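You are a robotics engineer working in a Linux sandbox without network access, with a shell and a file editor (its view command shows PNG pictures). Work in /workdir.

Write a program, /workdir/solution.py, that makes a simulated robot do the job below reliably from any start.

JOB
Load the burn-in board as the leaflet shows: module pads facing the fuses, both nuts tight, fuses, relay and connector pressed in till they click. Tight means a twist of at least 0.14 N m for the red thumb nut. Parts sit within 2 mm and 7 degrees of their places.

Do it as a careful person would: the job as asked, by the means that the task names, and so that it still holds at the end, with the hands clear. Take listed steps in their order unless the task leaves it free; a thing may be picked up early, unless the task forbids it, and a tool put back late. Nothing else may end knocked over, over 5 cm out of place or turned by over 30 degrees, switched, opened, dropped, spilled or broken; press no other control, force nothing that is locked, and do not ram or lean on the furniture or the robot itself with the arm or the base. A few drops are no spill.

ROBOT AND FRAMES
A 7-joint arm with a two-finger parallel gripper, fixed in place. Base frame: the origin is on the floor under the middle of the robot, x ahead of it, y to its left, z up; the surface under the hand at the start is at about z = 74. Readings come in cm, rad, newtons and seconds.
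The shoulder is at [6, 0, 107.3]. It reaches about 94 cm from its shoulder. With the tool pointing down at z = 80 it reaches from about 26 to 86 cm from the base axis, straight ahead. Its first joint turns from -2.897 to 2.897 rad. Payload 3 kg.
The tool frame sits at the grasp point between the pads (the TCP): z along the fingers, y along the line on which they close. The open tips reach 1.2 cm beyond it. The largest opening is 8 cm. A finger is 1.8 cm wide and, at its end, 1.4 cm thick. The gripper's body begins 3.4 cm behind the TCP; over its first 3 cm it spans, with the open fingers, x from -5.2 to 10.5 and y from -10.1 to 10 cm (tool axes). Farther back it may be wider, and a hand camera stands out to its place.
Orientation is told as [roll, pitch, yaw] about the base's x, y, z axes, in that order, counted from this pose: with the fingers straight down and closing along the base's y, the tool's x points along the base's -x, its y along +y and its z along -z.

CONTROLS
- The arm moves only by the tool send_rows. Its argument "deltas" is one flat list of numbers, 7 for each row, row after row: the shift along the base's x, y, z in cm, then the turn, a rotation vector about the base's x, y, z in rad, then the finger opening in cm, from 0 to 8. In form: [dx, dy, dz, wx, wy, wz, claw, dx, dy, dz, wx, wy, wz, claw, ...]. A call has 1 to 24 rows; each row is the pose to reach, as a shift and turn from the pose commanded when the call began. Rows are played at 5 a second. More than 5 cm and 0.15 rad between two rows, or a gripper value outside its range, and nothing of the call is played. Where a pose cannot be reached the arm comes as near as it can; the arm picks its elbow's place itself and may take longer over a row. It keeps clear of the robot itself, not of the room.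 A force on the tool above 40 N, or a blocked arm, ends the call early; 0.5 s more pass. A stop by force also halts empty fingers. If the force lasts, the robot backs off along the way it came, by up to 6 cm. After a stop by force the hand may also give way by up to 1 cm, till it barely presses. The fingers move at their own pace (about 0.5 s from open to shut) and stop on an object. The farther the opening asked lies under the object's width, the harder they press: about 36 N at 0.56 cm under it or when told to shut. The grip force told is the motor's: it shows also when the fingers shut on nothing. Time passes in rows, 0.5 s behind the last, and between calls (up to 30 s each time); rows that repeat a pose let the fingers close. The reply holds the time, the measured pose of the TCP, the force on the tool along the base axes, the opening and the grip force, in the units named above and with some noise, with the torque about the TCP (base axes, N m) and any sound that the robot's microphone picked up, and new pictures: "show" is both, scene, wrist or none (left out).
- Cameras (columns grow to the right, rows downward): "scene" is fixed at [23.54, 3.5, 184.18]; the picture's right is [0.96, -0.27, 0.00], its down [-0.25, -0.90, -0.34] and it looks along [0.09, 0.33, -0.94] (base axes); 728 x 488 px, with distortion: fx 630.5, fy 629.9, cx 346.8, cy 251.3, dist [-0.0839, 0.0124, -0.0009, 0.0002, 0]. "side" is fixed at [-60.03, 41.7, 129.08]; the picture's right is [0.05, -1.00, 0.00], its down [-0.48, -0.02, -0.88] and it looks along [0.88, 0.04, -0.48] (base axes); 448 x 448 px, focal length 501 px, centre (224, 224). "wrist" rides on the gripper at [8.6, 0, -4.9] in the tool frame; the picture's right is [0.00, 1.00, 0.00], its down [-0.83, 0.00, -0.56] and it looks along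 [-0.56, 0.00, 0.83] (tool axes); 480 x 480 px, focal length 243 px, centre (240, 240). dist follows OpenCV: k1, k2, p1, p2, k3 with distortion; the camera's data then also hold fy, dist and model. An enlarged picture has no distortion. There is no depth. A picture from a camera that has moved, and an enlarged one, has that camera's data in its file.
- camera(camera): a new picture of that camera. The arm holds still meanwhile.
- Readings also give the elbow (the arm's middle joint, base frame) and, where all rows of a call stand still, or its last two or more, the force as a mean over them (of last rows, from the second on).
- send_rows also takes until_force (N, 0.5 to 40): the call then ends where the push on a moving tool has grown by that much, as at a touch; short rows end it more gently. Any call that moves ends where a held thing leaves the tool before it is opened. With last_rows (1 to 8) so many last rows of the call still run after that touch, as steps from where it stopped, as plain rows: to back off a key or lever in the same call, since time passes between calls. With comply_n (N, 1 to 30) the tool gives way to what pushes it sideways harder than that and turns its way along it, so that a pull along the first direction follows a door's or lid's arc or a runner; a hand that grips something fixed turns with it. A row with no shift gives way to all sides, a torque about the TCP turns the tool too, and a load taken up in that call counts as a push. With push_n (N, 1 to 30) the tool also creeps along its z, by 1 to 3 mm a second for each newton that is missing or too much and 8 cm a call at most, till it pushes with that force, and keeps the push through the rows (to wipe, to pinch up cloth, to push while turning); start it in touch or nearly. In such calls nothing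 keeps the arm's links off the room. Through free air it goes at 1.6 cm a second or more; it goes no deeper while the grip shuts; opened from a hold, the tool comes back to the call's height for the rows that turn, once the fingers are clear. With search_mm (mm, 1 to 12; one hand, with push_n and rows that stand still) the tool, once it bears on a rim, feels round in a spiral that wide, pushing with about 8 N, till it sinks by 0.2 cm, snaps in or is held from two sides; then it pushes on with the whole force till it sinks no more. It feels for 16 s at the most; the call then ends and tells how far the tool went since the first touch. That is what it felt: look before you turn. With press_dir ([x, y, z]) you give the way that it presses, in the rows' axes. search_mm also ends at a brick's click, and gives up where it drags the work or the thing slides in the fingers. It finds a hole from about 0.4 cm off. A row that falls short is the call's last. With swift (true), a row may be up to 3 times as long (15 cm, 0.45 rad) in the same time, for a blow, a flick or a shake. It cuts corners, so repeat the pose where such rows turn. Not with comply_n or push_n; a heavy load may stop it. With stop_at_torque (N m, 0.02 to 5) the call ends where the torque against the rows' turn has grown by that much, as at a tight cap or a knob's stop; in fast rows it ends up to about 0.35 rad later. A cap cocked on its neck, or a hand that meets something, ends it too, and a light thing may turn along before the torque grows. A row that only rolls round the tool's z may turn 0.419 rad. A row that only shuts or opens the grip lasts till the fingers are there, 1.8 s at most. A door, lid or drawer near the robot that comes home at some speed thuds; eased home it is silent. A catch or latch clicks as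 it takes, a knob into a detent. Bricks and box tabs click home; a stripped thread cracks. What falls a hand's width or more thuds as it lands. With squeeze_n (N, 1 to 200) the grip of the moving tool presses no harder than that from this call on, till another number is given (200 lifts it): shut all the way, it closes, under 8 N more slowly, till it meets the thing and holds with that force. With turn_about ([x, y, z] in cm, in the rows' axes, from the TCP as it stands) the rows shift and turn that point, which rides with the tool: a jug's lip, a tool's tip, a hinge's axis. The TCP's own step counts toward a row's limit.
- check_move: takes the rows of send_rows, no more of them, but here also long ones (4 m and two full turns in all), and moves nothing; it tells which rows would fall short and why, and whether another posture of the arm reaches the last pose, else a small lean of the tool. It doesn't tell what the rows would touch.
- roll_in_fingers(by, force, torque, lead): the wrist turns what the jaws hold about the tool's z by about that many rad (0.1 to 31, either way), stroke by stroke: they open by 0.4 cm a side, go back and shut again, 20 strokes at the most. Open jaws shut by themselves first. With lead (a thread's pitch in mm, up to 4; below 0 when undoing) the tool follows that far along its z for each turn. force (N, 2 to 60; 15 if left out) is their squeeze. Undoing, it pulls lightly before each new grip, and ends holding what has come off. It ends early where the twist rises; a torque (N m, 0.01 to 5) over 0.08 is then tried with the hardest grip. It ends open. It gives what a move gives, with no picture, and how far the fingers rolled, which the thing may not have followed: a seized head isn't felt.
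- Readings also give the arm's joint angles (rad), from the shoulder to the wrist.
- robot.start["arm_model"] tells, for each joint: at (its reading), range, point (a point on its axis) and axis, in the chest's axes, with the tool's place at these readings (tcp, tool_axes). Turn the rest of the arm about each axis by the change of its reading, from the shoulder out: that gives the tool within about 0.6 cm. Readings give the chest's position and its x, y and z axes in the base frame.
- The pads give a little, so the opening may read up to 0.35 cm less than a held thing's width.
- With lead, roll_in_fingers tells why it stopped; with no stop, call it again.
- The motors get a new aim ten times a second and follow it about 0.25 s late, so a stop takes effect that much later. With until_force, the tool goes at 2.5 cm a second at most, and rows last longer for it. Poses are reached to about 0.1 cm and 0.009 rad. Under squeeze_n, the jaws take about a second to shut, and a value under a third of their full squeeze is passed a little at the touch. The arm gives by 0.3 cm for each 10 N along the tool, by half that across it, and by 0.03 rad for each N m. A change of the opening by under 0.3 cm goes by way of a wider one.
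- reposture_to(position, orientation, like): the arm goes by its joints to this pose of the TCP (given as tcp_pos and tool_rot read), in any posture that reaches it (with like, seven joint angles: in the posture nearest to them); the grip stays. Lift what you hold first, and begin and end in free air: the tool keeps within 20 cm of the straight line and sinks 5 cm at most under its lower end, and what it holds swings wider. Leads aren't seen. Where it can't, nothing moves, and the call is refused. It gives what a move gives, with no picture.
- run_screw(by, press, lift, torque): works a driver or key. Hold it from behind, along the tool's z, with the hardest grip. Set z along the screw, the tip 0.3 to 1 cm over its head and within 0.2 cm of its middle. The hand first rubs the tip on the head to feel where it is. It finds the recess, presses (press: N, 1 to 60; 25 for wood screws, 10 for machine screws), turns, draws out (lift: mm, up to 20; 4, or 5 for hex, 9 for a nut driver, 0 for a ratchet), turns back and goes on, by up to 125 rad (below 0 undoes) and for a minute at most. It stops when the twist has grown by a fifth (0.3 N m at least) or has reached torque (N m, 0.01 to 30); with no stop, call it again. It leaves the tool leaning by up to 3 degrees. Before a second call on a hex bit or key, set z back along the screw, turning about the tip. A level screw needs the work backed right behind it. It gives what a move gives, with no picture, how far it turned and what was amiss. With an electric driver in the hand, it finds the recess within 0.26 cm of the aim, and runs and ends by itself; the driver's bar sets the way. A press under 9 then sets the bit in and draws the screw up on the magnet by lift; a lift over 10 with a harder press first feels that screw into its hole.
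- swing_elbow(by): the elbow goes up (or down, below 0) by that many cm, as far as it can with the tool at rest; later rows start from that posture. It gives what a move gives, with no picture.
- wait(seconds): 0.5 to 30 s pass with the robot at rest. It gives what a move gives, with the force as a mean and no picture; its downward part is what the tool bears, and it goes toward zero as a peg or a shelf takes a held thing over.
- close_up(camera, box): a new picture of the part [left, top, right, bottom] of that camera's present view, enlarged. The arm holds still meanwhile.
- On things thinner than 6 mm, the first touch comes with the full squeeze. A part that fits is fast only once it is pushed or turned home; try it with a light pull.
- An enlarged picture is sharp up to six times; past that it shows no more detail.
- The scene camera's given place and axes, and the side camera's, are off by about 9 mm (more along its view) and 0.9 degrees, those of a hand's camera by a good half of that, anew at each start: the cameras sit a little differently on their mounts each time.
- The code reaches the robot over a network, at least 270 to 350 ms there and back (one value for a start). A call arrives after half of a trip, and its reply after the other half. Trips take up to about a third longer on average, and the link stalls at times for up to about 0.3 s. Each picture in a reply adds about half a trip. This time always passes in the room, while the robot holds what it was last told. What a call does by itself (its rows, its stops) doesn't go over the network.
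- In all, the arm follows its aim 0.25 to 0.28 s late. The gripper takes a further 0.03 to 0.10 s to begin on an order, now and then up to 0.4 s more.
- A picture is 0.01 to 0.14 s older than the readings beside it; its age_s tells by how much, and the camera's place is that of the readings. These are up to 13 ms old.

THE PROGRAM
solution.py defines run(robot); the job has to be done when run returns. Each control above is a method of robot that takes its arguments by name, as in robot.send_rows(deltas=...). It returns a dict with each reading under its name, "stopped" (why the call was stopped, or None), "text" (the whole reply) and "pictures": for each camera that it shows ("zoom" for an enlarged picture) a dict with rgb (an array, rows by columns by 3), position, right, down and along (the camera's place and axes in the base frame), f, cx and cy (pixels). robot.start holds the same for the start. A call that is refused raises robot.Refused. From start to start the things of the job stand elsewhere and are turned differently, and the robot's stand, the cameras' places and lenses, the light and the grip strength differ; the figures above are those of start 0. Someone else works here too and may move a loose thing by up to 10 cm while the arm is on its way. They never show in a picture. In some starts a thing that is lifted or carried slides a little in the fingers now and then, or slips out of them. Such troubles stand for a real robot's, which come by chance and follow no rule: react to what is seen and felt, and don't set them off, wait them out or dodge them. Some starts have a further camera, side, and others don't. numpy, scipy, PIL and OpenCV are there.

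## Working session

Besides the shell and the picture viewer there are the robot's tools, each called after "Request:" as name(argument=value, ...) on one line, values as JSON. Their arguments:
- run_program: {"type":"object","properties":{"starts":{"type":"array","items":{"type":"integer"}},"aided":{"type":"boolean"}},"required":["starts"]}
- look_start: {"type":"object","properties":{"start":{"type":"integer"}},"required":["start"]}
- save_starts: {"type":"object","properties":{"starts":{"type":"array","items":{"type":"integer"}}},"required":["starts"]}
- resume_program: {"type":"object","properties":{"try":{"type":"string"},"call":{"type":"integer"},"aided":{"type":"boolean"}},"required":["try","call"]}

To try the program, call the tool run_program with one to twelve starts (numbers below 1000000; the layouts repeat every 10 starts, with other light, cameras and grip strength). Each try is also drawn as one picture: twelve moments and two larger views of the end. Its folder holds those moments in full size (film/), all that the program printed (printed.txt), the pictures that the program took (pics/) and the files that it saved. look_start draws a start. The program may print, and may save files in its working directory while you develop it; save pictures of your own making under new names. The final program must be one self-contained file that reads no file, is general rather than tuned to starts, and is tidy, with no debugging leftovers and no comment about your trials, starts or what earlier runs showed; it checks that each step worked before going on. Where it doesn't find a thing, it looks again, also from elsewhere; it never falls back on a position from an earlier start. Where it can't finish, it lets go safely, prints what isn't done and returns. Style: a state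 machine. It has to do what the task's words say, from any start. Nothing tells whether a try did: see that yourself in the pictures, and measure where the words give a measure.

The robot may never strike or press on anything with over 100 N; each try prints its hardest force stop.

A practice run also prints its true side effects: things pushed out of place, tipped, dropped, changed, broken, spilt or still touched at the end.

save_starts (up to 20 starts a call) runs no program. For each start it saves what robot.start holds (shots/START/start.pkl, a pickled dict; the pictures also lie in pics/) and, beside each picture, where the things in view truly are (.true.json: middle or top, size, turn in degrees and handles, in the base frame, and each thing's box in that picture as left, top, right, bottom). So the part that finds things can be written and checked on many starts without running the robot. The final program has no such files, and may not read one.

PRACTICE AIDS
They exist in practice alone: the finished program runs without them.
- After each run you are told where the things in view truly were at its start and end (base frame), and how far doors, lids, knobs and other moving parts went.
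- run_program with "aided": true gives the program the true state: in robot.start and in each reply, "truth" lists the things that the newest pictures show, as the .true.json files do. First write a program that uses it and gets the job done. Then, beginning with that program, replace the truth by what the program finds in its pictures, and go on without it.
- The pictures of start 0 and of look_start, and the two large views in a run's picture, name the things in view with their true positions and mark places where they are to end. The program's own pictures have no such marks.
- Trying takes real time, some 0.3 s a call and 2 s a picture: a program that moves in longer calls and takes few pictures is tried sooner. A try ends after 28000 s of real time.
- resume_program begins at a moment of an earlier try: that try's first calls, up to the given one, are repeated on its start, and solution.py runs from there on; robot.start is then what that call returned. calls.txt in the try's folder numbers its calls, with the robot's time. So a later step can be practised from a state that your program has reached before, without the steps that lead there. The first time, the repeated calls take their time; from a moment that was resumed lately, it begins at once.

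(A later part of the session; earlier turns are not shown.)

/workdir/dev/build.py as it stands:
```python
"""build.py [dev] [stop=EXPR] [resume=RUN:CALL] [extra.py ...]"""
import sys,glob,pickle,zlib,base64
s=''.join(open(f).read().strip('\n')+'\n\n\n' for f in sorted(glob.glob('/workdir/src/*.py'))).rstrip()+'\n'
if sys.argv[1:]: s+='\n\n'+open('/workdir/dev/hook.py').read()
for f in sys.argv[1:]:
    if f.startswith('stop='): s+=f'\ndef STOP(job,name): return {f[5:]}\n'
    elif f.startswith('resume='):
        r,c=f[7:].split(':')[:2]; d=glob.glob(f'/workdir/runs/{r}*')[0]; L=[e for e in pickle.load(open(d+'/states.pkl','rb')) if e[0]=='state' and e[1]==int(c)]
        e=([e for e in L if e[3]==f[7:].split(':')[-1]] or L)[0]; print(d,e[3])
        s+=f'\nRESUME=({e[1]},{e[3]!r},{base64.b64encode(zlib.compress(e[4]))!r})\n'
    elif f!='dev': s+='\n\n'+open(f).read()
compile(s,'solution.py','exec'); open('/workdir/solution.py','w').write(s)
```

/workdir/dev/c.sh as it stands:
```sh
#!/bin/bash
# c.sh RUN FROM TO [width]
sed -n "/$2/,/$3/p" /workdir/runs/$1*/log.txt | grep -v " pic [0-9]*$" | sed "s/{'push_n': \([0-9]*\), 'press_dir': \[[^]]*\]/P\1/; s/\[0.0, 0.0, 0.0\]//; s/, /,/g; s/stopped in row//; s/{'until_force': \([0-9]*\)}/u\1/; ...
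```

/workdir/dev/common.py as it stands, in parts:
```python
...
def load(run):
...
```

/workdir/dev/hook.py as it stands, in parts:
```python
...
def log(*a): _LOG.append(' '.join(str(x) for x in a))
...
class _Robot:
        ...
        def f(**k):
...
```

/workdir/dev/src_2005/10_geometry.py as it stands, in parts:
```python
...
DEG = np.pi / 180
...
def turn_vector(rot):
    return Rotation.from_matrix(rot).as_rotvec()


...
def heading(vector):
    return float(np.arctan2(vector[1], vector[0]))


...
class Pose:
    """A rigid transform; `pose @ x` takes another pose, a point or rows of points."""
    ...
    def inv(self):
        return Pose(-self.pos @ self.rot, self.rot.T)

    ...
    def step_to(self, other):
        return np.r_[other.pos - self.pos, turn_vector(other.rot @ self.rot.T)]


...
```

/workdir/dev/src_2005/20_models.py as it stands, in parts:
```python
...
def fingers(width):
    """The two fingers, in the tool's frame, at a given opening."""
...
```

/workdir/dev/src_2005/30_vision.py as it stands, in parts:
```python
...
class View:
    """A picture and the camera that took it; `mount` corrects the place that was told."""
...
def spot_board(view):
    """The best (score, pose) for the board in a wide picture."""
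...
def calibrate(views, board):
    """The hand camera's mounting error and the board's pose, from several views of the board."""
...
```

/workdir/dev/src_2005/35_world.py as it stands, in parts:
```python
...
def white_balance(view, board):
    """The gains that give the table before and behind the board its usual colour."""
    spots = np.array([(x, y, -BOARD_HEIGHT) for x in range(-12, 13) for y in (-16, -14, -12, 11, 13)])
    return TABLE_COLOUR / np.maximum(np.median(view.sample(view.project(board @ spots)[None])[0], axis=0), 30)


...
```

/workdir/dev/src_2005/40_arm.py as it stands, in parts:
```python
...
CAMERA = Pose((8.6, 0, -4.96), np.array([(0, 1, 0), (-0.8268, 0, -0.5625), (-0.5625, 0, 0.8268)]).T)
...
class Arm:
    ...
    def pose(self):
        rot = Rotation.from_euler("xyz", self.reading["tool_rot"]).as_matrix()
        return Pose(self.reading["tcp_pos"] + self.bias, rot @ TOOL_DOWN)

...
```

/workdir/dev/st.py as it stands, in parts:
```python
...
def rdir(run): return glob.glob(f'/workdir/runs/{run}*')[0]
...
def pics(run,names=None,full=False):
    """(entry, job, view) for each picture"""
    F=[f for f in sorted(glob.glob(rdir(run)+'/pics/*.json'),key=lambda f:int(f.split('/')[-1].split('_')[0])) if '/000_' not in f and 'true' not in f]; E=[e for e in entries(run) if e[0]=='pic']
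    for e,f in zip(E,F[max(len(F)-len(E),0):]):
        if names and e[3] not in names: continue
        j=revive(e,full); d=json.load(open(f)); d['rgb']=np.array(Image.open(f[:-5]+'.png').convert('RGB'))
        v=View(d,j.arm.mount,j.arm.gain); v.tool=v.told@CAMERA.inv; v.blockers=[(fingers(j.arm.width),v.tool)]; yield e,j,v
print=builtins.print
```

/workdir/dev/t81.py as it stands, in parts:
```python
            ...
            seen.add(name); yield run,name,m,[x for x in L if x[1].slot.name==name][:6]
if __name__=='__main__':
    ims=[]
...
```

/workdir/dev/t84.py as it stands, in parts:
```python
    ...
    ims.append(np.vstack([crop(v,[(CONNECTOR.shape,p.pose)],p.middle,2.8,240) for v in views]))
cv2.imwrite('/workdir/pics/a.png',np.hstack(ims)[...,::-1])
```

```bash
cd /workdir && ls runs/053_start154 && ls runs/053_start154/pics | sed -n 1,60p | tr '\n' ' ' && head -50 runs/053_start154/calls.txt | cut -c1-200 && sed -n '/^def calibrate/,$p' src/30_vision.py
```

```text
calls.txt
film
film.png
pics
printed.txt
solution.py
000_scene.json 000_scene.png 000_side.json 000_side.png 000_wrist.json 000_wrist.png 001_scene.json 001_scene.png 003_wrist.json 003_wrist.png 006_zoom.json 006_zoom.png 008_zoom.json 008_zoom.png 011_zoom.json 011_zoom.png 013_zoom.json 013_zoom.png 015_zoom.json 015_zoom.png 018_zoom.json 018_zoom.png 020_zoom.json 020_zoom.png 023_zoom.json 023_zoom.png 028_wrist.json 028_wrist.png 030_wrist.json 030_wrist.png 031_zoom.json 031_zoom.png 032_zoom.json 032_zoom.png 033_zoom.json 033_zoom.png 034_zoom.json 034_zoom.png 037_wrist.json 037_wrist.png 038_zoom.json 038_zoom.png 039_zoom.json 039_zoom.png 041_zoom.json 041_zoom.png 042_zoom.json 042_zoom.png 045_zoom.json 045_zoom.png 047_zoom.json 047_zoom.png 061_zoom.json 061_zoom.png 073_zoom.json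 073_zoom.png 076_zoom.json 076_zoom.png 078_zoom.json 078_zoom.png 1 0.2 s camera
2 2.5 s send_rows
3 2.8 s camera
4 5.5 s send_rows
5 5.8 s close_up
6 9.8 s send_rows
7 10.1 s close_up
8 13.5 s send_rows
9 13.8 s close_up
10 15.8 s send_rows
11 16.1 s close_up
12 18.1 s send_rows
13 18.4 s close_up
14 20.4 s send_rows
15 20.7 s close_up
16 22.7 s send_rows
17 23.0 s close_up
18 26.4 s send_rows
19 26.7 s close_up
20 28.5 s send_rows
21 31.3 s reposture_to
22 34.8 s send_rows
23 35.1 s camera
24 37.7 s send_rows
25 38.0 s camera
26 38.5 s close_up
27 38.9 s close_up
28 39.4 s close_up
29 39.9 s close_up
30 43.6 s send_rows
31 44.0 s camera
32 44.4 s close_up
33 44.9 s close_up
34 45.3 s close_up
35 45.8 s close_up
36 55.9 s send_rows
37 56.2 s close_up
38 57.7 s send_rows
39 58.1 s close_up
40 60.8 s send_rows
41 62.1 s send_rows
42 63.2 s send_rows
43 65.3 s send_rows
44 66.5 s send_rows
45 67.8 s send_rows
46 69.2 s send_rows
47 70.5 s wait
48 74.2 s send_rows
49 75.8 s send_rows
50 76.1 s close_up
def calibrate(views, board):
    """The hand camera's mounting error and the board's pose, from several views of the board."""
    outlines, used = [], []
    for view in views:
        guesses = [board.nudged(np.r_[0, 0, 0, 0, 0, yaw]) for yaw in np.arange(-4, 5, 2) * DEG]
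        pose, _ = fit([view], BOARD, search(view, BOARD, guesses, 2.5)[0][1], LEVEL, (0.6, 0.4, 0.25))
        pose, share = fit([view], BOARD, pose, FREE, (0.25, 0.15, 0.1))
        if share > 0.5:
            outlines.append(find_outline(view, BOARD, pose, 0.1))
            used.append(view)
    if len(used) < len(views) - 1:
        return None

    def residuals(x):
        pose = board.nudged(x[6:] @ LEVEL)
        misfits = [misfit(view, line, pose, view.told @ Pose().nudged(x[:6])) * line.weights
                   for view, line in zip(used, outlines)]
        return np.concatenate([*misfits, [0.5 * (pose.pos[2] - BOARD_HEIGHT - TABLE_GUESS)]])

    result = least_squares(residuals, np.zeros(10), loss="soft_l1", f_scale=0.03)
    if np.median(np.abs(result.fun)) > 0.04:
        return None
    return Pose().nudged(result.x[:6]), board.nudged(result.x[6:] @ LEVEL)
```

```bash
cd /workdir/dev && export PYTHONPATH=$PYTHONPATH:. && cat > raw.py <<'EOF'
from st import *
def rawpics(run):
    F=[f for f in sorted(glob.glob(rdir(run)+'/pics/*.json'),key=lambda f:int(f.split('/')[-1].split('_')[0])) if '/000_' not in f and 'true' not in f]
    C=[int(l.split()[0]) for l in open(rdir(run)+'/calls.txt') if l.split()[-1] in('camera','close_up')]
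    return list(zip(C,F))
def rawview(f,mount=None,gain=1.0):
    d=json.load(open(f)); d['rgb']=np.array(Image.open(f[:-5]+'.png').convert('RGB'))
    v=View(d,mount or Pose(),gain); v.tool=v.told@CAMERA.inv; v.blockers=[(fingers(8),v.tool)]; return v
def setup(run):
    P=rawpics(run); v=rawview(P[1][1]); s,b=spot_board(v); g=white_balance(v,b)
    V=[rawview(f,None,g) for c,f in P[2:10]]; r=calibrate(V,b); return P,g,r,V
def montage(ims,n=4,size=380,out='/workdir/pics/a.png'):
    L=[]
    for t,im in ims:
        im=cv2.resize(np.clip(im,0,255).astype('u1'),(size,size),interpolation=cv2.INTER_AREA); cv2.putText(im,str(t),(4,16),0,.55,(255,255,0),1); L.append(im)
    L+=[L[0]*0]*(-len(L)%n)
    cv2.imwrite(out,np.vstack([np.hstack(L[i:i+n]) for i in range(0,len(L),n)])[...,::-1])
if __name__=='__main__':
    for run in sys.argv[1:]:
        P,g,r,V=setup(run); print(run,Pose().step_to(r[0]).round(4),r[1].pos.round(2),round(heading(r[1].rot[:,0])/DEG,2),[round((r[1].inv@v.pose.pos)[2]) for v in V])
EOF
python3 raw.py $(ls ../runs | grep ^053_); python3 - <<'EOF'
from raw import *
P=rawpics('053_start154'); print([c for c,f in P[:50]])
montage([(c,rawview(f).rgb) for c,f in P[2:10]+P[21:33]],5,300)
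EOF
```

```text
053_start150 [ 0.099  0.133  0.129  0.001  0.003 -0.002] [31.89 43.12 75.48] -45.0 [30, 24, 28, 26, 17, 26, 28, 24]
053_start151 [ 0.021 -0.126 -0.664 -0.007 -0.008 -0.001] [47.98  8.04 75.45] -90.02 [30, 24, 28, 26, 17, 26, 28, 24]
053_start152 [-0.275  0.16   0.198  0.002 -0.008  0.008] [31.81 43.04 75.48] -44.99 [30, 24, 28, 26, 17, 26, 28, 24]
053_start153 [ 0.453  0.216 -0.266  0.011  0.002 -0.003] [ 50.24 -24.7   75.52] -134.99 [30, 24, 28, 26, 17, 26, 28, 24]
053_start154 [ 0.143  1.027 -1.482  0.009 -0.002  0.003] [48.   12.99 75.46] -90.06 [30, 24, 28, 26, 17, 26, 28, 24]
053_start155 [ 0.083 -0.195 -0.268 -0.001  0.003 -0.013] [35.29 53.81 75.49] -44.99 [30, 24, 28, 26, 17, 26, 28, 24]
053_start156 [ 0.531  0.076  1.062 -0.005  0.006  0.006] [52.93 17.96 75.47] -89.99 [30, 24, 28, 26, 17, 26, 28, 24]
053_start157 [ 0.418  0.218 -1.405  0.003 -0.006 -0.009] [52.98 18.02 75.48] -89.94 [30, 24, 28, 26, 17, 26, 28, 24]
053_start159 [ 0.126  0.415 -0.253  0.005 -0.001  0.007] [ 46.7  -14.17  75.46] -135.05 [30, 24, 28, 26, 17, 26, 28, 24]
053_start163 [-0.563 -0.004 -0.254 -0.001  0.01  -0.008] [ 50.15 -24.72  75.51] -134.97 [30, 24, 28, 26, 17, 26, 28, 24]
053_start165 [-0.014 -0.043  0.769  0.007 -0.004  0.002] [35.4  53.67 75.48] -44.92 [30, 24, 28, 26, 17, 26, 28, 24]
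053_start648 [ 0.138  0.28   0.162  0.004 -0.009 -0.007] [38.81 36.08 75.51] -44.95 [30, 24, 28, 26, 17, 26, 28, 24]
[1, 3, 5, 7, 9, 11, 13, 15, 17, 19, 23, 25, 26, 27, 28, 29, 31, 32, 33, 34, 35, 37, 39, 50, 60, 62, 64, 74, 75, 77, 80, 84, 85, 87, 89, 98, 99, 101, 103, 113, 114, 116, 118, 129, 130, 132, 134, 144, 152, 154]
```

View /workdir/pics/a.png

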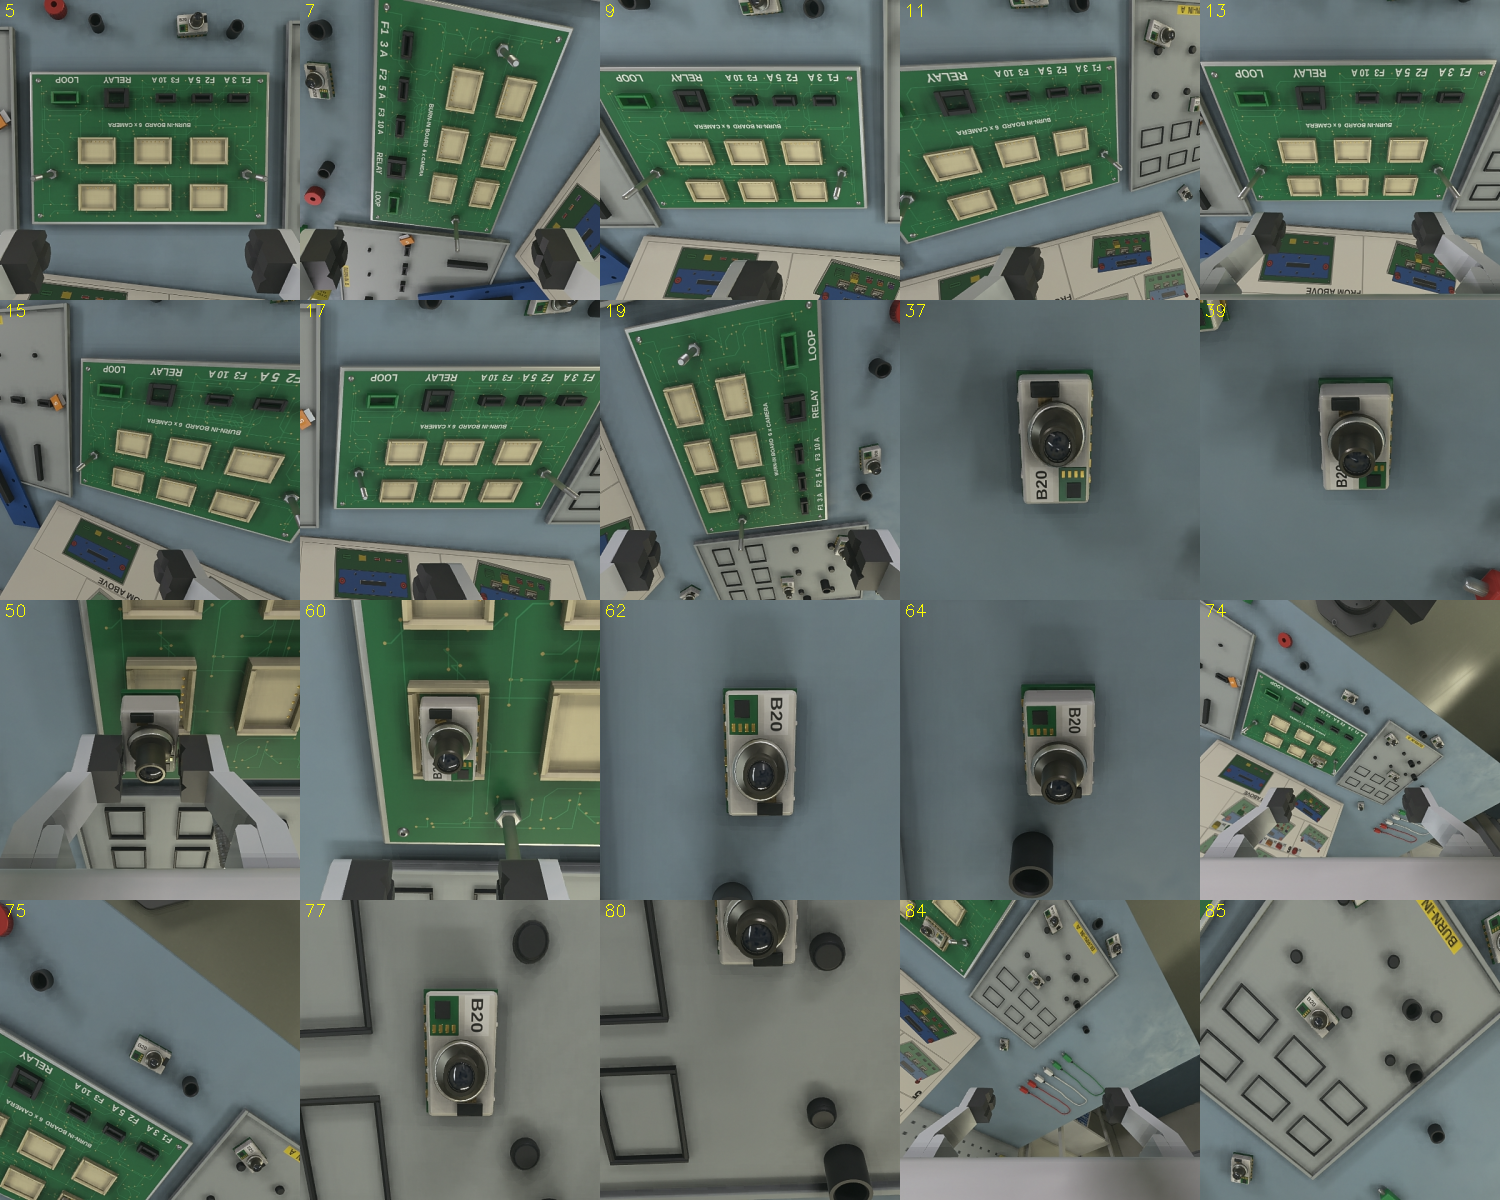

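```bash
cd /workdir/dev && export PYTHONPATH=$PYTHONPATH:. && python3 - <<'EOF'
from raw import *
P=rawpics('053_start648'); print(len(P),[c for c,f in P[-60:]])
montage([(c,rawview(f).rgb) for c,f in P[-60:][::2][:30]],6,260)
EOF
cd ..; cat > dev/x_stop.py <<'EOF'
def STOP(job,name): return name=='choose' and (len(job.done)>=3 or _S['bad']>=4)
def print(*a): log('   >',*a)
EOF
python3 dev/build.py dev/x_stop.py
```

```text
119 [236, 242, 244, 246, 265, 266, 268, 270, 280, 285, 287, 289, 298, 299, 301, 303, 311, 312, 314, 315, 316, 317, 318, 320, 321, 322, 323, 324, 327, 329, 338, 339, 341, 343, 357, 359, 374, 376, 390, 392, 406, 408, 415, 416, 418, 420, 429, 430, 432, 434, 444, 445, 447, 449, 463, 465, 480, 482, 497, 499]
```

Request:
run_program(starts=[154])

```text
start 154: the program ran to its end; ended at 298 s after 167 calls; force stops 0; side effects: none; picture: runs/054_start154/film.png
truly, at the start (base frame, cm): camera module middle [46.4, 41.2, 75.8], turned 87.0 degrees; lens hood middle [34.6, 22.6, 74.9], turned -172.0 degrees; camera module middle [37.2, 32.5, 75.8], turned 74.0 degrees; lens hood middle [45.8, 53.4, 74.9], turned -140.0 degrees; camera module middle [34.0, 17.8, 75.3], turned 95.0 degrees; lens hood middle [43.4, 46.7, 75.4], turned -166.0 degrees; camera module middle [31.5, 43.2, 75.3], turned 74.0 degrees; lens hood middle [32.0, 38.3, 74.9], turned 116.0 degrees; camera module middle [66.4, 48.3, 75.3], turned -152.0 degrees; lens hood middle [40.1, 42.2, 75.4], turned -117.0 degrees; camera module middle [64.2, 41.7, 75.3], turned -146.0 degrees; lens hood middle [33.9, 7.1, 74.9], turned -74.0 degrees; hold-down plate middle [60.5, -17.1, 76.1], turned -165.0 degrees; red thumb nut middle [49.9, -36.2, 74.7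], turned 105.0 degrees; red thumb nut middle [32.0, 2.4, 74.7], turned -179.0 degrees; purple blade fuse middle [45.2, -25.1, 74.8], turned 35.0 degrees
truly, at the end (base frame, cm): camera module middle [47.1, 41.1, 75.8], turned 87.0 degrees; lens hood middle [34.6, 22.6, 74.9], turned -172.0 degrees; camera module middle [37.4, 32.4, 75.8], turned 74.0 degrees; lens hood middle [45.8, 53.4, 74.9], turned -140.0 degrees; camera module middle [53.3, 13.2, 77.0], turned -89.0 degrees; lens hood middle [43.5, 46.6, 75.4], turned -166.0 degrees; camera module middle [53.3, 7.0, 77.0], turned -90.0 degrees; lens hood middle [32.0, 38.3, 74.9], turned 116.0 degrees; camera module middle [53.3, 19.3, 77.0], turned -90.0 degrees; lens hood middle [40.3, 42.1, 75.4], turned -117.0 degrees; camera module middle [64.7, 42.0, 75.3], turned -146.0 degrees; lens hood middle [33.9, 7.1, 74.9], turned -74.0 degrees; hold-down plate middle [60.5, -17.1, 76.1], turned -165.0 degrees; red thumb nut middle [49.9, -36.2, 74.7], turned 105.0 degrees; red thumb nut middle [32.0, 2.4, 74.7], turned -179.0 degrees; purple blade fuse middle [45.2, -25.1, 74.8], turned 35.0 degrees
```

```bash
cd /workdir && dev/c.sh 054_start154 "== survey" "== choose @1[0-9][0-9]" 150 | head -90
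```

```text
== survey @19 w25
 20 t29 r1 -> [5.59,-1.89,19.0] F [-0.3,-0.5,-0.0] w 8.0 Q [1.3,-0.5,-1.1,2.6,-0.6,0.8,-0.8] 
 21 t32 reposture_to like: [0.18,-0.21,-0.0,2.68,-0.0,0.67,-1.21]} -> [5.56,-1.92,18.98] F [-0.4,-0.1,-0.1] w 8.0 Q [0.2,-0.2,-0.0,2.7,-0.0,0.7,-1.2] 
 22 t35 r13 [-5.56,-3.64,17.45] yaw -1.4 -> [-0.06,-5.66,36.38] F [-0.2,0.2,-0.5] w 8.0 
 24 t38 r8 [-28.01,5.68,1.65] -> [-27.7,-0.06,38.01] F [-0.3,-0.2,-0.3] w 8.0 
 30 t44 r14 [55.91,0.05,0.02] -> [27.98,0.31,38.02] F [0.5,-1.5,-0.1] w 8.0 
 missing [] mount [ 0.132 1.0154 -1.4778 0.0089 -0.0019 0.0028] board [47.98 13. 75.45] -90.27 bias [-0.305 -0.04 -0.405]
 cpu 6.9
== choose @35 w51
== inspect @35 module 1 w51
 36 t58 r18 [-65.19,22.65,-25.26] yaw 0.5 -> [-37.3,22.71,13.02] F [0.6,-0.8,0.2] w 8.0 
 38 t60 r3 [1.93,-4.47,-6.08] -> [-35.23,18.33,7.03] F [0.1,-0.7,-0.1] w 8.0 
 part [-35.35,18.3,-0.12] tilt 0.0 share 0.88 
 move carry cost 0.06 lean [0,0] area 0.93 tool [-35.35,18.3,0.34] [-6.6,5.4,2.04]
== pick @39 module 1 w60
 40 t63 r2 [-0.08,-0.02,-2.17] -> [-35.32,18.35,4.72] F [-0.7,-0.2,-0.8] w 2.72 
 41 t64 r2 [-0.01,-0.02,-1.51] -> [-35.37,18.13,3.31] F [0.2,0.6,-0.7] w 2.72 
 42 t65 r1 [0.01,0.12,-0.09] -> [-35.38,18.3,3.21] F [0.5,0.7,-0.4] w 2.72 
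 43 t67 r6 [0.0,0.0,-2.57] u4 -> [-35.46,18.34,0.5] F [0.3,0.2,-0.9] w 2.72 
 44 t68 r2 [0.0,0.0,-0.21] u3 -> [-35.28,18.28,0.29] F [0.2,-0.1,1.1] w 2.72 
 45 t70 r1 {'squeeze_n': 200} -> [-35.28,18.28,0.3] F [0.1,-0.2,-0.0] w 2.07 
 46 t71 r3 [0.0,0.0,2.0] -> [-35.41,18.3,2.44] F [0.0,-0.3,0.1] w 2.07 
== carry @46 module 1 w67
 47 t75 r14 [28.79,-13.01,3.1] yaw 1.1 -> [-6.79,5.42,5.67] F [0.1,0.2,0.3] w 2.07 
 48 t76 r4 [0.0,0.0,-1.5] u5 -> [-6.7,5.35,3.95] F [0.4,0.1,0.3] w 2.07 
 part [-6.46,5.66,3.38] tilt 0.1 share 0.69 [0.1 0.02 0.05] [-0. -0.003 0. ] board 0.97 [0.05 0. ]
== insert @49 module 1 w73
 50 t79 r3 [0.09,0.07,-1.19] u5 -> err [0.11,0.07,0.62] F [0.5,-0.1,0.0] w 2.07 
 51 t80 r1 [-0.08,-0.05,0.06] -> err [-0.0,-0.08,0.63] F [0.1,-0.3,0.4] w 2.07 
 52 t81 r1 [0.0,0.06,0.05] -> err [0.02,-0.04,0.7] F [0.8,0.1,-0.2] w 2.07 
 53 t82 r5 [0.0,0.0,-0.9] u5 -> err [0.14,0.03,0.35] F [-0.6,-0.1,1.4] w 2.07 5: TOUCH 
 54 t84 r5 P9} -> err [0.1,0.1,0.36] F [0.7,-2.0,8.2] w 2.07 
 55 t99 r5 P9,'search_mm': 4} -> err [-0.22,-0.42,-0.06] F [-0.1,-0.7,7.8] w 2.07 5: it sank and bears again,or is held from two sides {'the tool went
 56 t100 r1 -> [-6.87,5.01,1.98] F [0.2,0.1,0.2] w 2.77 
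 57 t102 r5 [0.0,0.0,5.5] -> [-6.71,4.99,7.52] F [-0.1,0.5,0.0] w 2.77 
== verify @57 module 1 w96
 part [-6.55,5.39,1.59] tilt 0.0 share 0.66 board 0.92 [ 0.09 -0.05]
 > module 1: in place
== choose @58 module 1 w97
== inspect @58 module 2 w97
 59 t106 r8 [-28.38,-6.29,4.79] -> [-35.51,-1.38,12.5] F [-0.6,0.4,-0.7] w 8.01 
 61 t108 r3 [7.06,-0.3,-5.06] -> [-28.29,-1.71,7.49] F [-0.4,-0.1,-0.4] w 8.01 
 part [-28.28,-1.58,0.39] tilt 0.0 share 0.87 
 move carry cost 0.13 lean [0,0] area 0.93 tool [-28.28,-1.58,0.84] [-0.4,5.4,2.04]
== pick @62 module 2 w103
 63 t110 r2 [0.02,0.03,-2.15] -> [-28.35,-1.69,5.04] F [-0.9,-0.1,0.2] w 2.68 
 64 t112 r2 [0.02,0.03,-1.45] -> [-28.3,-1.55,3.62] F [-0.2,-0.2,0.2] w 2.68 
 65 t113 r5 [0.0,0.0,-2.48] u4 -> [-28.26,-1.42,1.19] F [0.1,0.2,0.0] w 2.68 
 66 t115 r2 [0.0,0.0,-0.4] u3 -> [-28.19,-1.34,0.99] F [-0.2,-0.5,0.5] w 2.68 2: TOUCH 
 67 t116 r1 {'squeeze_n': 200} -> [-28.2,-1.35,1.01] F [0.0,-0.0,0.8] w 1.42 
 SETBACK the fingers closed to 1.42 cm,not on the part
 > module 2: the fingers closed to 1.42 cm,not on the part
== recover @67 module 2 w109
 68 t117 r1 -> [-28.2,-1.35,1.0] F [0.1,-0.1,0.3] w 2.12 
 69 t120 r6 [0.0,0.0,4.0] u10 -> [-28.13,-1.31,4.85] F [0.0,-0.1,0.6] w 2.12 
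== look_nearby @69 module 2 w111
 70 t122 r7 [-0.09,-0.24,22.09] yaw -0.7 -> [-28.1,-1.8,27.23] F [0.4,0.9,0.6] w 8.02 
== choose @72 module 2 w115
== inspect @72 module 2 w115
 73 t126 r8 [16.31,-12.89,-15.34] yaw 0.8 -> [-11.99,-14.42,11.69] F [0.3,-0.3,0.9] w 8.02 
 75 t128 r3 [7.01,0.46,-4.97] -> [-5.19,-14.06,6.64] F [1.0,0.6,-0.9] w 8.02 
 part [-4.9,-14.0,-0.11] tilt 0.0 share 0.86 
 move carry cost 0.25 lean [3,3] area 0.9 tool [-4.91,-14.0,0.39] [-0.38,5.4,2.09]
== pick @76 module 2 w121
 77 t131 r2 [0.1,0.04,-2.0] -> [-4.97,-14.09,4.58] F [0.1,-0.3,0.4] w 2.7 
 78 t132 r2 [0.02,0.03,-1.45] -> [-4.89,-14.0,3.13] F [-0.8,0.5,-0.7] w 2.7 
 79 t134 r5 [0.0,0.0,-2.45] u4 -> [-4.84,-13.95,0.72] F [0.4,-0.6,0.4] w 2.7 
 80 t135 r2 [0.0,0.0,-0.39] u3 -> [-4.78,-13.95,0.37] F [0.1,0.4,-0.3] w 2.7 
 81 t136 r1 {'squeeze_n': 200} -> [-4.78,-13.95,0.38] F [-0.3,0.1,0.0] w 2.08 
 82 t138 r3 [0.0,0.0,2.0] -> [-4.67,-14.2,2.36] F [-0.1,0.4,-0.5] w 2.08 
== carry @82 module 2 w129
 83 t142 r20 [3.3,14.55,3.02] yaw -2.4 -> [-1.53,0.52,5.49] F [1.0,0.4,0.5] w 2.08 
 84 t145 r7 [1.1,4.85,0.07] yaw -0.8 -> [-0.52,5.59,5.47] F [-0.3,-1.1,-0.6] w 2.08 
 85 t146 r4 [0.0,0.0,-1.5] u5 -> [-0.54,5.65,4.03] F [-0.1,0.4,-0.1] w 2.08 
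 part [-0.47,5.85,3.59] tilt 0.5 share 0.69 [-0.17 0.04 -0.07] [ 0. 0.008 -0. ] board 0.88 [ 0.01 -0.01]
== insert @86 module 2 w141
 87 t149 r3 [-0.24,-0.25,-1.3] u5 -> err [0.12,-0.22,0.66] F [-0.6,-0.0,1.0] w 2.08 
 88 t150 r1 [-0.08,0.16,0.03] -> err [0.02,-0.01,0.68] F [0.5,-0.1,-0.2] w 2.08 
 89 t151 r5 [0.0,0.0,-0.88] u5 -> err [0.04,-0.0,0.42] F [0.8,-0.3,-0.2] w 2.08 4: TOUCH 
 90 t153 r5 P9} -> err [-0.04,0.06,0.4] F [0.9,-2.2,8.7] w 2.08 
 91 t162 r5 P9,'search_mm': 4} -> err [0.4,-0.3,-0.05] F [0.7,-0.3,7.7] w 2.08 5: it sank and bears again,or is held from two sides {'the tool went si
 92 t163 r1 -> [-0.38,5.05,1.99] F [0.4,-0.2,0.3] w 2.76 
 93 t165 r5 [0.0,0.0,5.5] -> [-0.23,5.09,7.53] F [0.6,-0.3,-0.2] w 2.76 
== verify @93 module 2 w157
 part [-0.44,5.43,1.59] tilt 0.0 share 0.63 board 0.99 [ 0.18 -0.09]
 > module 2: in place
== choose @94 module 2 w158
== inspect @94 module 3 w159
 95 t170 r20 [-7.85,-10.83,2.19] yaw 2.7 -> [-8.31,-5.72,9.77] F [0.0,-0.8,-0.6] w 7.99 
 96 t175 r20 [-7.85,-10.83,2.19] yaw 2.7 -> [-16.28,-16.48,11.87] F [0.5,-0.3,-0.5] w 7.99 
```

View /workdir/pics/a.png

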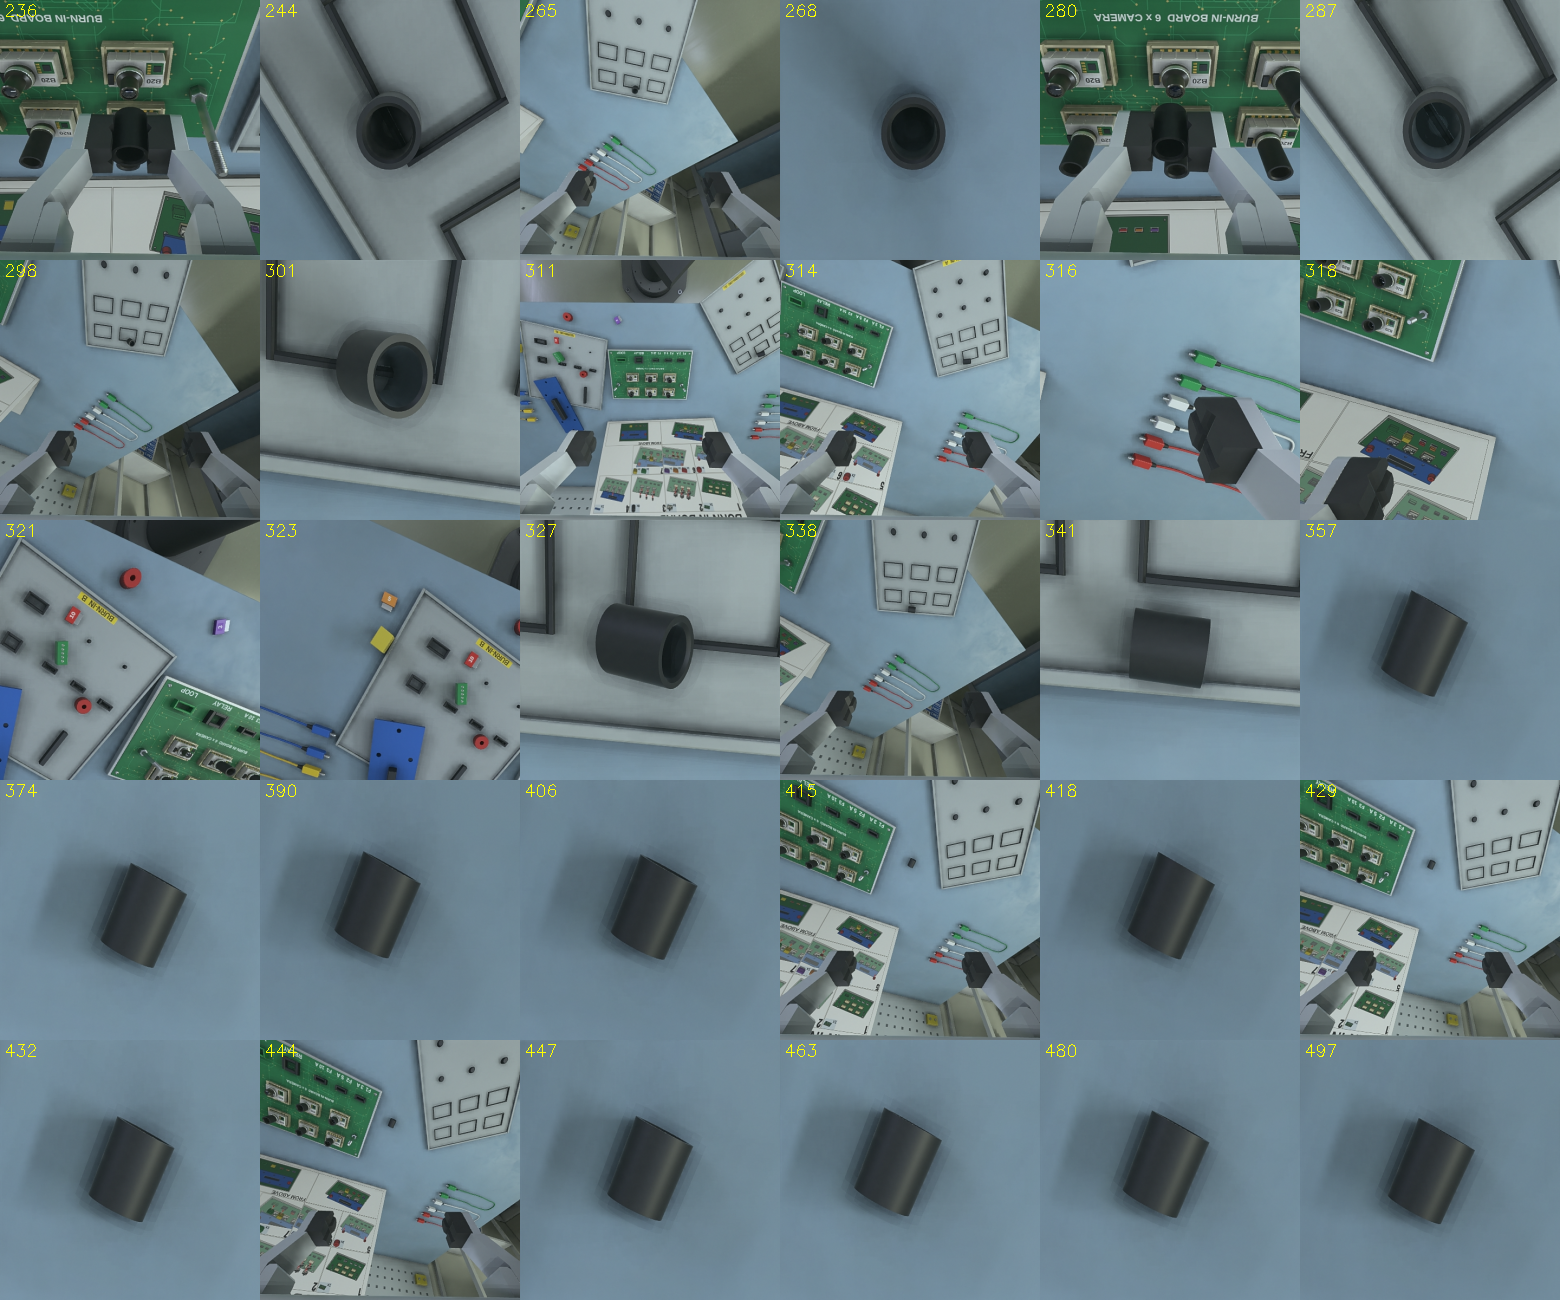

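```bash
cd /workdir && python3 dev/build.py && cd dev && export PYTHONPATH=$PYTHONPATH:. && cat > t91.py <<'EOF'
from st import *
for run in sys.argv[1:]:
    R=[];S=[];rots=[]
    for k,(e,j,v) in enumerate(pics(run)):
        if k==0: continue
        if k>45: break
        a=j.arm; tool=Pose(a.reading['tcp_pos'],a.pose.rot); c=tool.inv@v.told
        R.append(np.r_[c.pos,turn_vector(c.rot@CAMERA.rot.T)]); S.append(v.tool.pos-tool.pos); rots.append(tool.rot)
    R=np.array(R); A=np.concatenate([np.c_[r,np.eye(3)] for r in rots]); y=np.concatenate(S); x=np.linalg.lstsq(A,y,rcond=None)[0]
    print(run,np.median(R,0).round(3),R.std(0)[:3].round(3),'tool part',x[:3].round(2),'base part',x[3:].round(2),'res',np.std(y-A@x).round(3))
EOF
python3 t91.py 054_start154 $(ls ../runs | grep -E '^052_') ; for r in ../runs/053_*; do python3 -c "
import json,sys; d=json.load(open('$r/pics/000_wrist.json')); print('$r'[-3:],{k:d[k] for k in d if k in('position','f','along')})"; done; grep -n "CAMERA\b" ../src/*.py | cut -c1-170
```

```text
054_start154 [ 8.807 -0.021 -4.474 -0.001  0.     0.001] [0.026 0.034 0.026] tool part [ 0.23 -0.01  0.52] base part [ 0.03 -0.01  0.03] res 0.022
052_start140 [ 8.595  0.016 -4.96   0.     0.001  0.   ] [0.032 0.034 0.019] tool part [-0.   -0.    0.14] base part [-0.02  0.02  0.13] res 0.018
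052_start141 [ 8.589 -0.005 -4.95  -0.     0.     0.001] [0.036 0.04  0.019] tool part [ 0.   -0.01  0.09] base part [ 0.03 -0.02  0.08] res 0.022
052_start142 [ 8.585 -0.006 -4.959 -0.     0.     0.001] [0.035 0.051 0.022] tool part [-0.    0.    0.12] base part [0.03 0.03 0.12] res 0.029
052_start143 [ 8.575 -0.002 -4.943 -0.    -0.001  0.001] [0.026 0.032 0.023] tool part [ 0.   -0.    0.03] base part [ 0.04 -0.02  0.01] res 0.024
052_start144 [ 8.627 -0.017 -4.948 -0.     0.001  0.002] [0.034 0.035 0.026] tool part [ 0.   -0.02  0.08] base part [-0.03 -0.02  0.07] res 0.027
052_start145 [ 8.576 -0.017 -4.95   0.     0.001 -0.   ] [0.033 0.033 0.024] tool part [-0.   -0.01  0.09] base part [0.01 0.03 0.07] res 0.025
052_start146 [ 8.585  0.035 -4.954 -0.001  0.001  0.001] [0.032 0.029 0.02 ] tool part [0.   0.   0.08] base part [0.02 0.04 0.07] res 0.018
052_start147 [ 8.63   0.007 -4.927  0.     0.001  0.   ] [0.032 0.03  0.021] tool part [0.01 0.   0.08] base part [-0.03  0.02  0.05] res 0.021
052_start149 [ 8.615  0.013 -4.93  -0.001  0.001 -0.   ] [0.043 0.045 0.031] tool part [ 0.   -0.    0.12] base part [-0.02  0.03  0.09] res 0.031
052_start638 [ 8.613 -0.022 -4.934  0.001  0.001 -0.   ] [0.023 0.032 0.025] tool part [ 0.   -0.    0.08] base part [ 0.01 -0.02  0.06] res 0.022
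150 {'position': [19.52, 43.2, 112.44], 'along': [0.5633, -0.0006, -0.8262], 'f': 242.6}
151 {'position': [42.0, 1.45, 113.75], 'along': [0.5623, 0.0011, -0.8269], 'f': 242.6}
152 {'position': [30.74, 24.4, 108.27], 'along': [0.562, -0.0007, -0.827], 'f': 242.6}
153 {'position': [34.12, 15.44, 111.78], 'along': [0.562, 0.0014, -0.8272], 'f': 242.6}
154 {'position': [29.07, 30.36, 106.42], 'along': [0.5617, -0.0005, -0.8273], 'f': 242.6}
155 {'position': [3.76, 48.46, 113.32], 'along': [0.561, 0.0021, -0.8278], 'f': 242.6}
156 {'position': [27.39, 32.5, 109.33], 'along': [0.5616, -0.0002, -0.8274], 'f': 242.6}
157 {'position': [29.38, 32.3, 113.66], 'along': [0.5626, 0.0001, -0.8268], 'f': 242.6}
159 {'position': [35.16, -23.27, 109.2], 'along': [0.5624, -0.0001, -0.8268], 'f': 242.6}
163 {'position': [35.28, 8.51, 112.15], 'along': [0.5618, -0.0, -0.8272], 'f': 242.6}
165 {'position': [6.48, 53.51, 112.97], 'along': [0.5629, 0.0003, -0.8266], 'f': 242.6}
648 {'position': [11.83, 46.85, 105.97], 'along': [0.5615, 0.0006, -0.8275], 'f': 242.6}
../src/40_arm.py:4:CAMERA = Pose((8.6, 0, -4.96), np.array([(0, 1, 0), (-0.8268, 0, -0.5625), (-0.5625, 0, 0.8268)]).T)
../src/40_arm.py:219:            local = (self.pose @ CAMERA @ self.mount).inv @ point
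../src/40_arm.py:226:        view.tool = view.told @ CAMERA.inv
../src/45_plan.py:11:    CAMERA @ Shape(box("", 0, 0.58, 2.5, 2.75, -3.6, -0.9)).surface(0.7)])
../src/50_job.py:114:        self.view_from(board @ subject, [Pose(board @ eye - rot @ CAMERA.pos, rot)])
```

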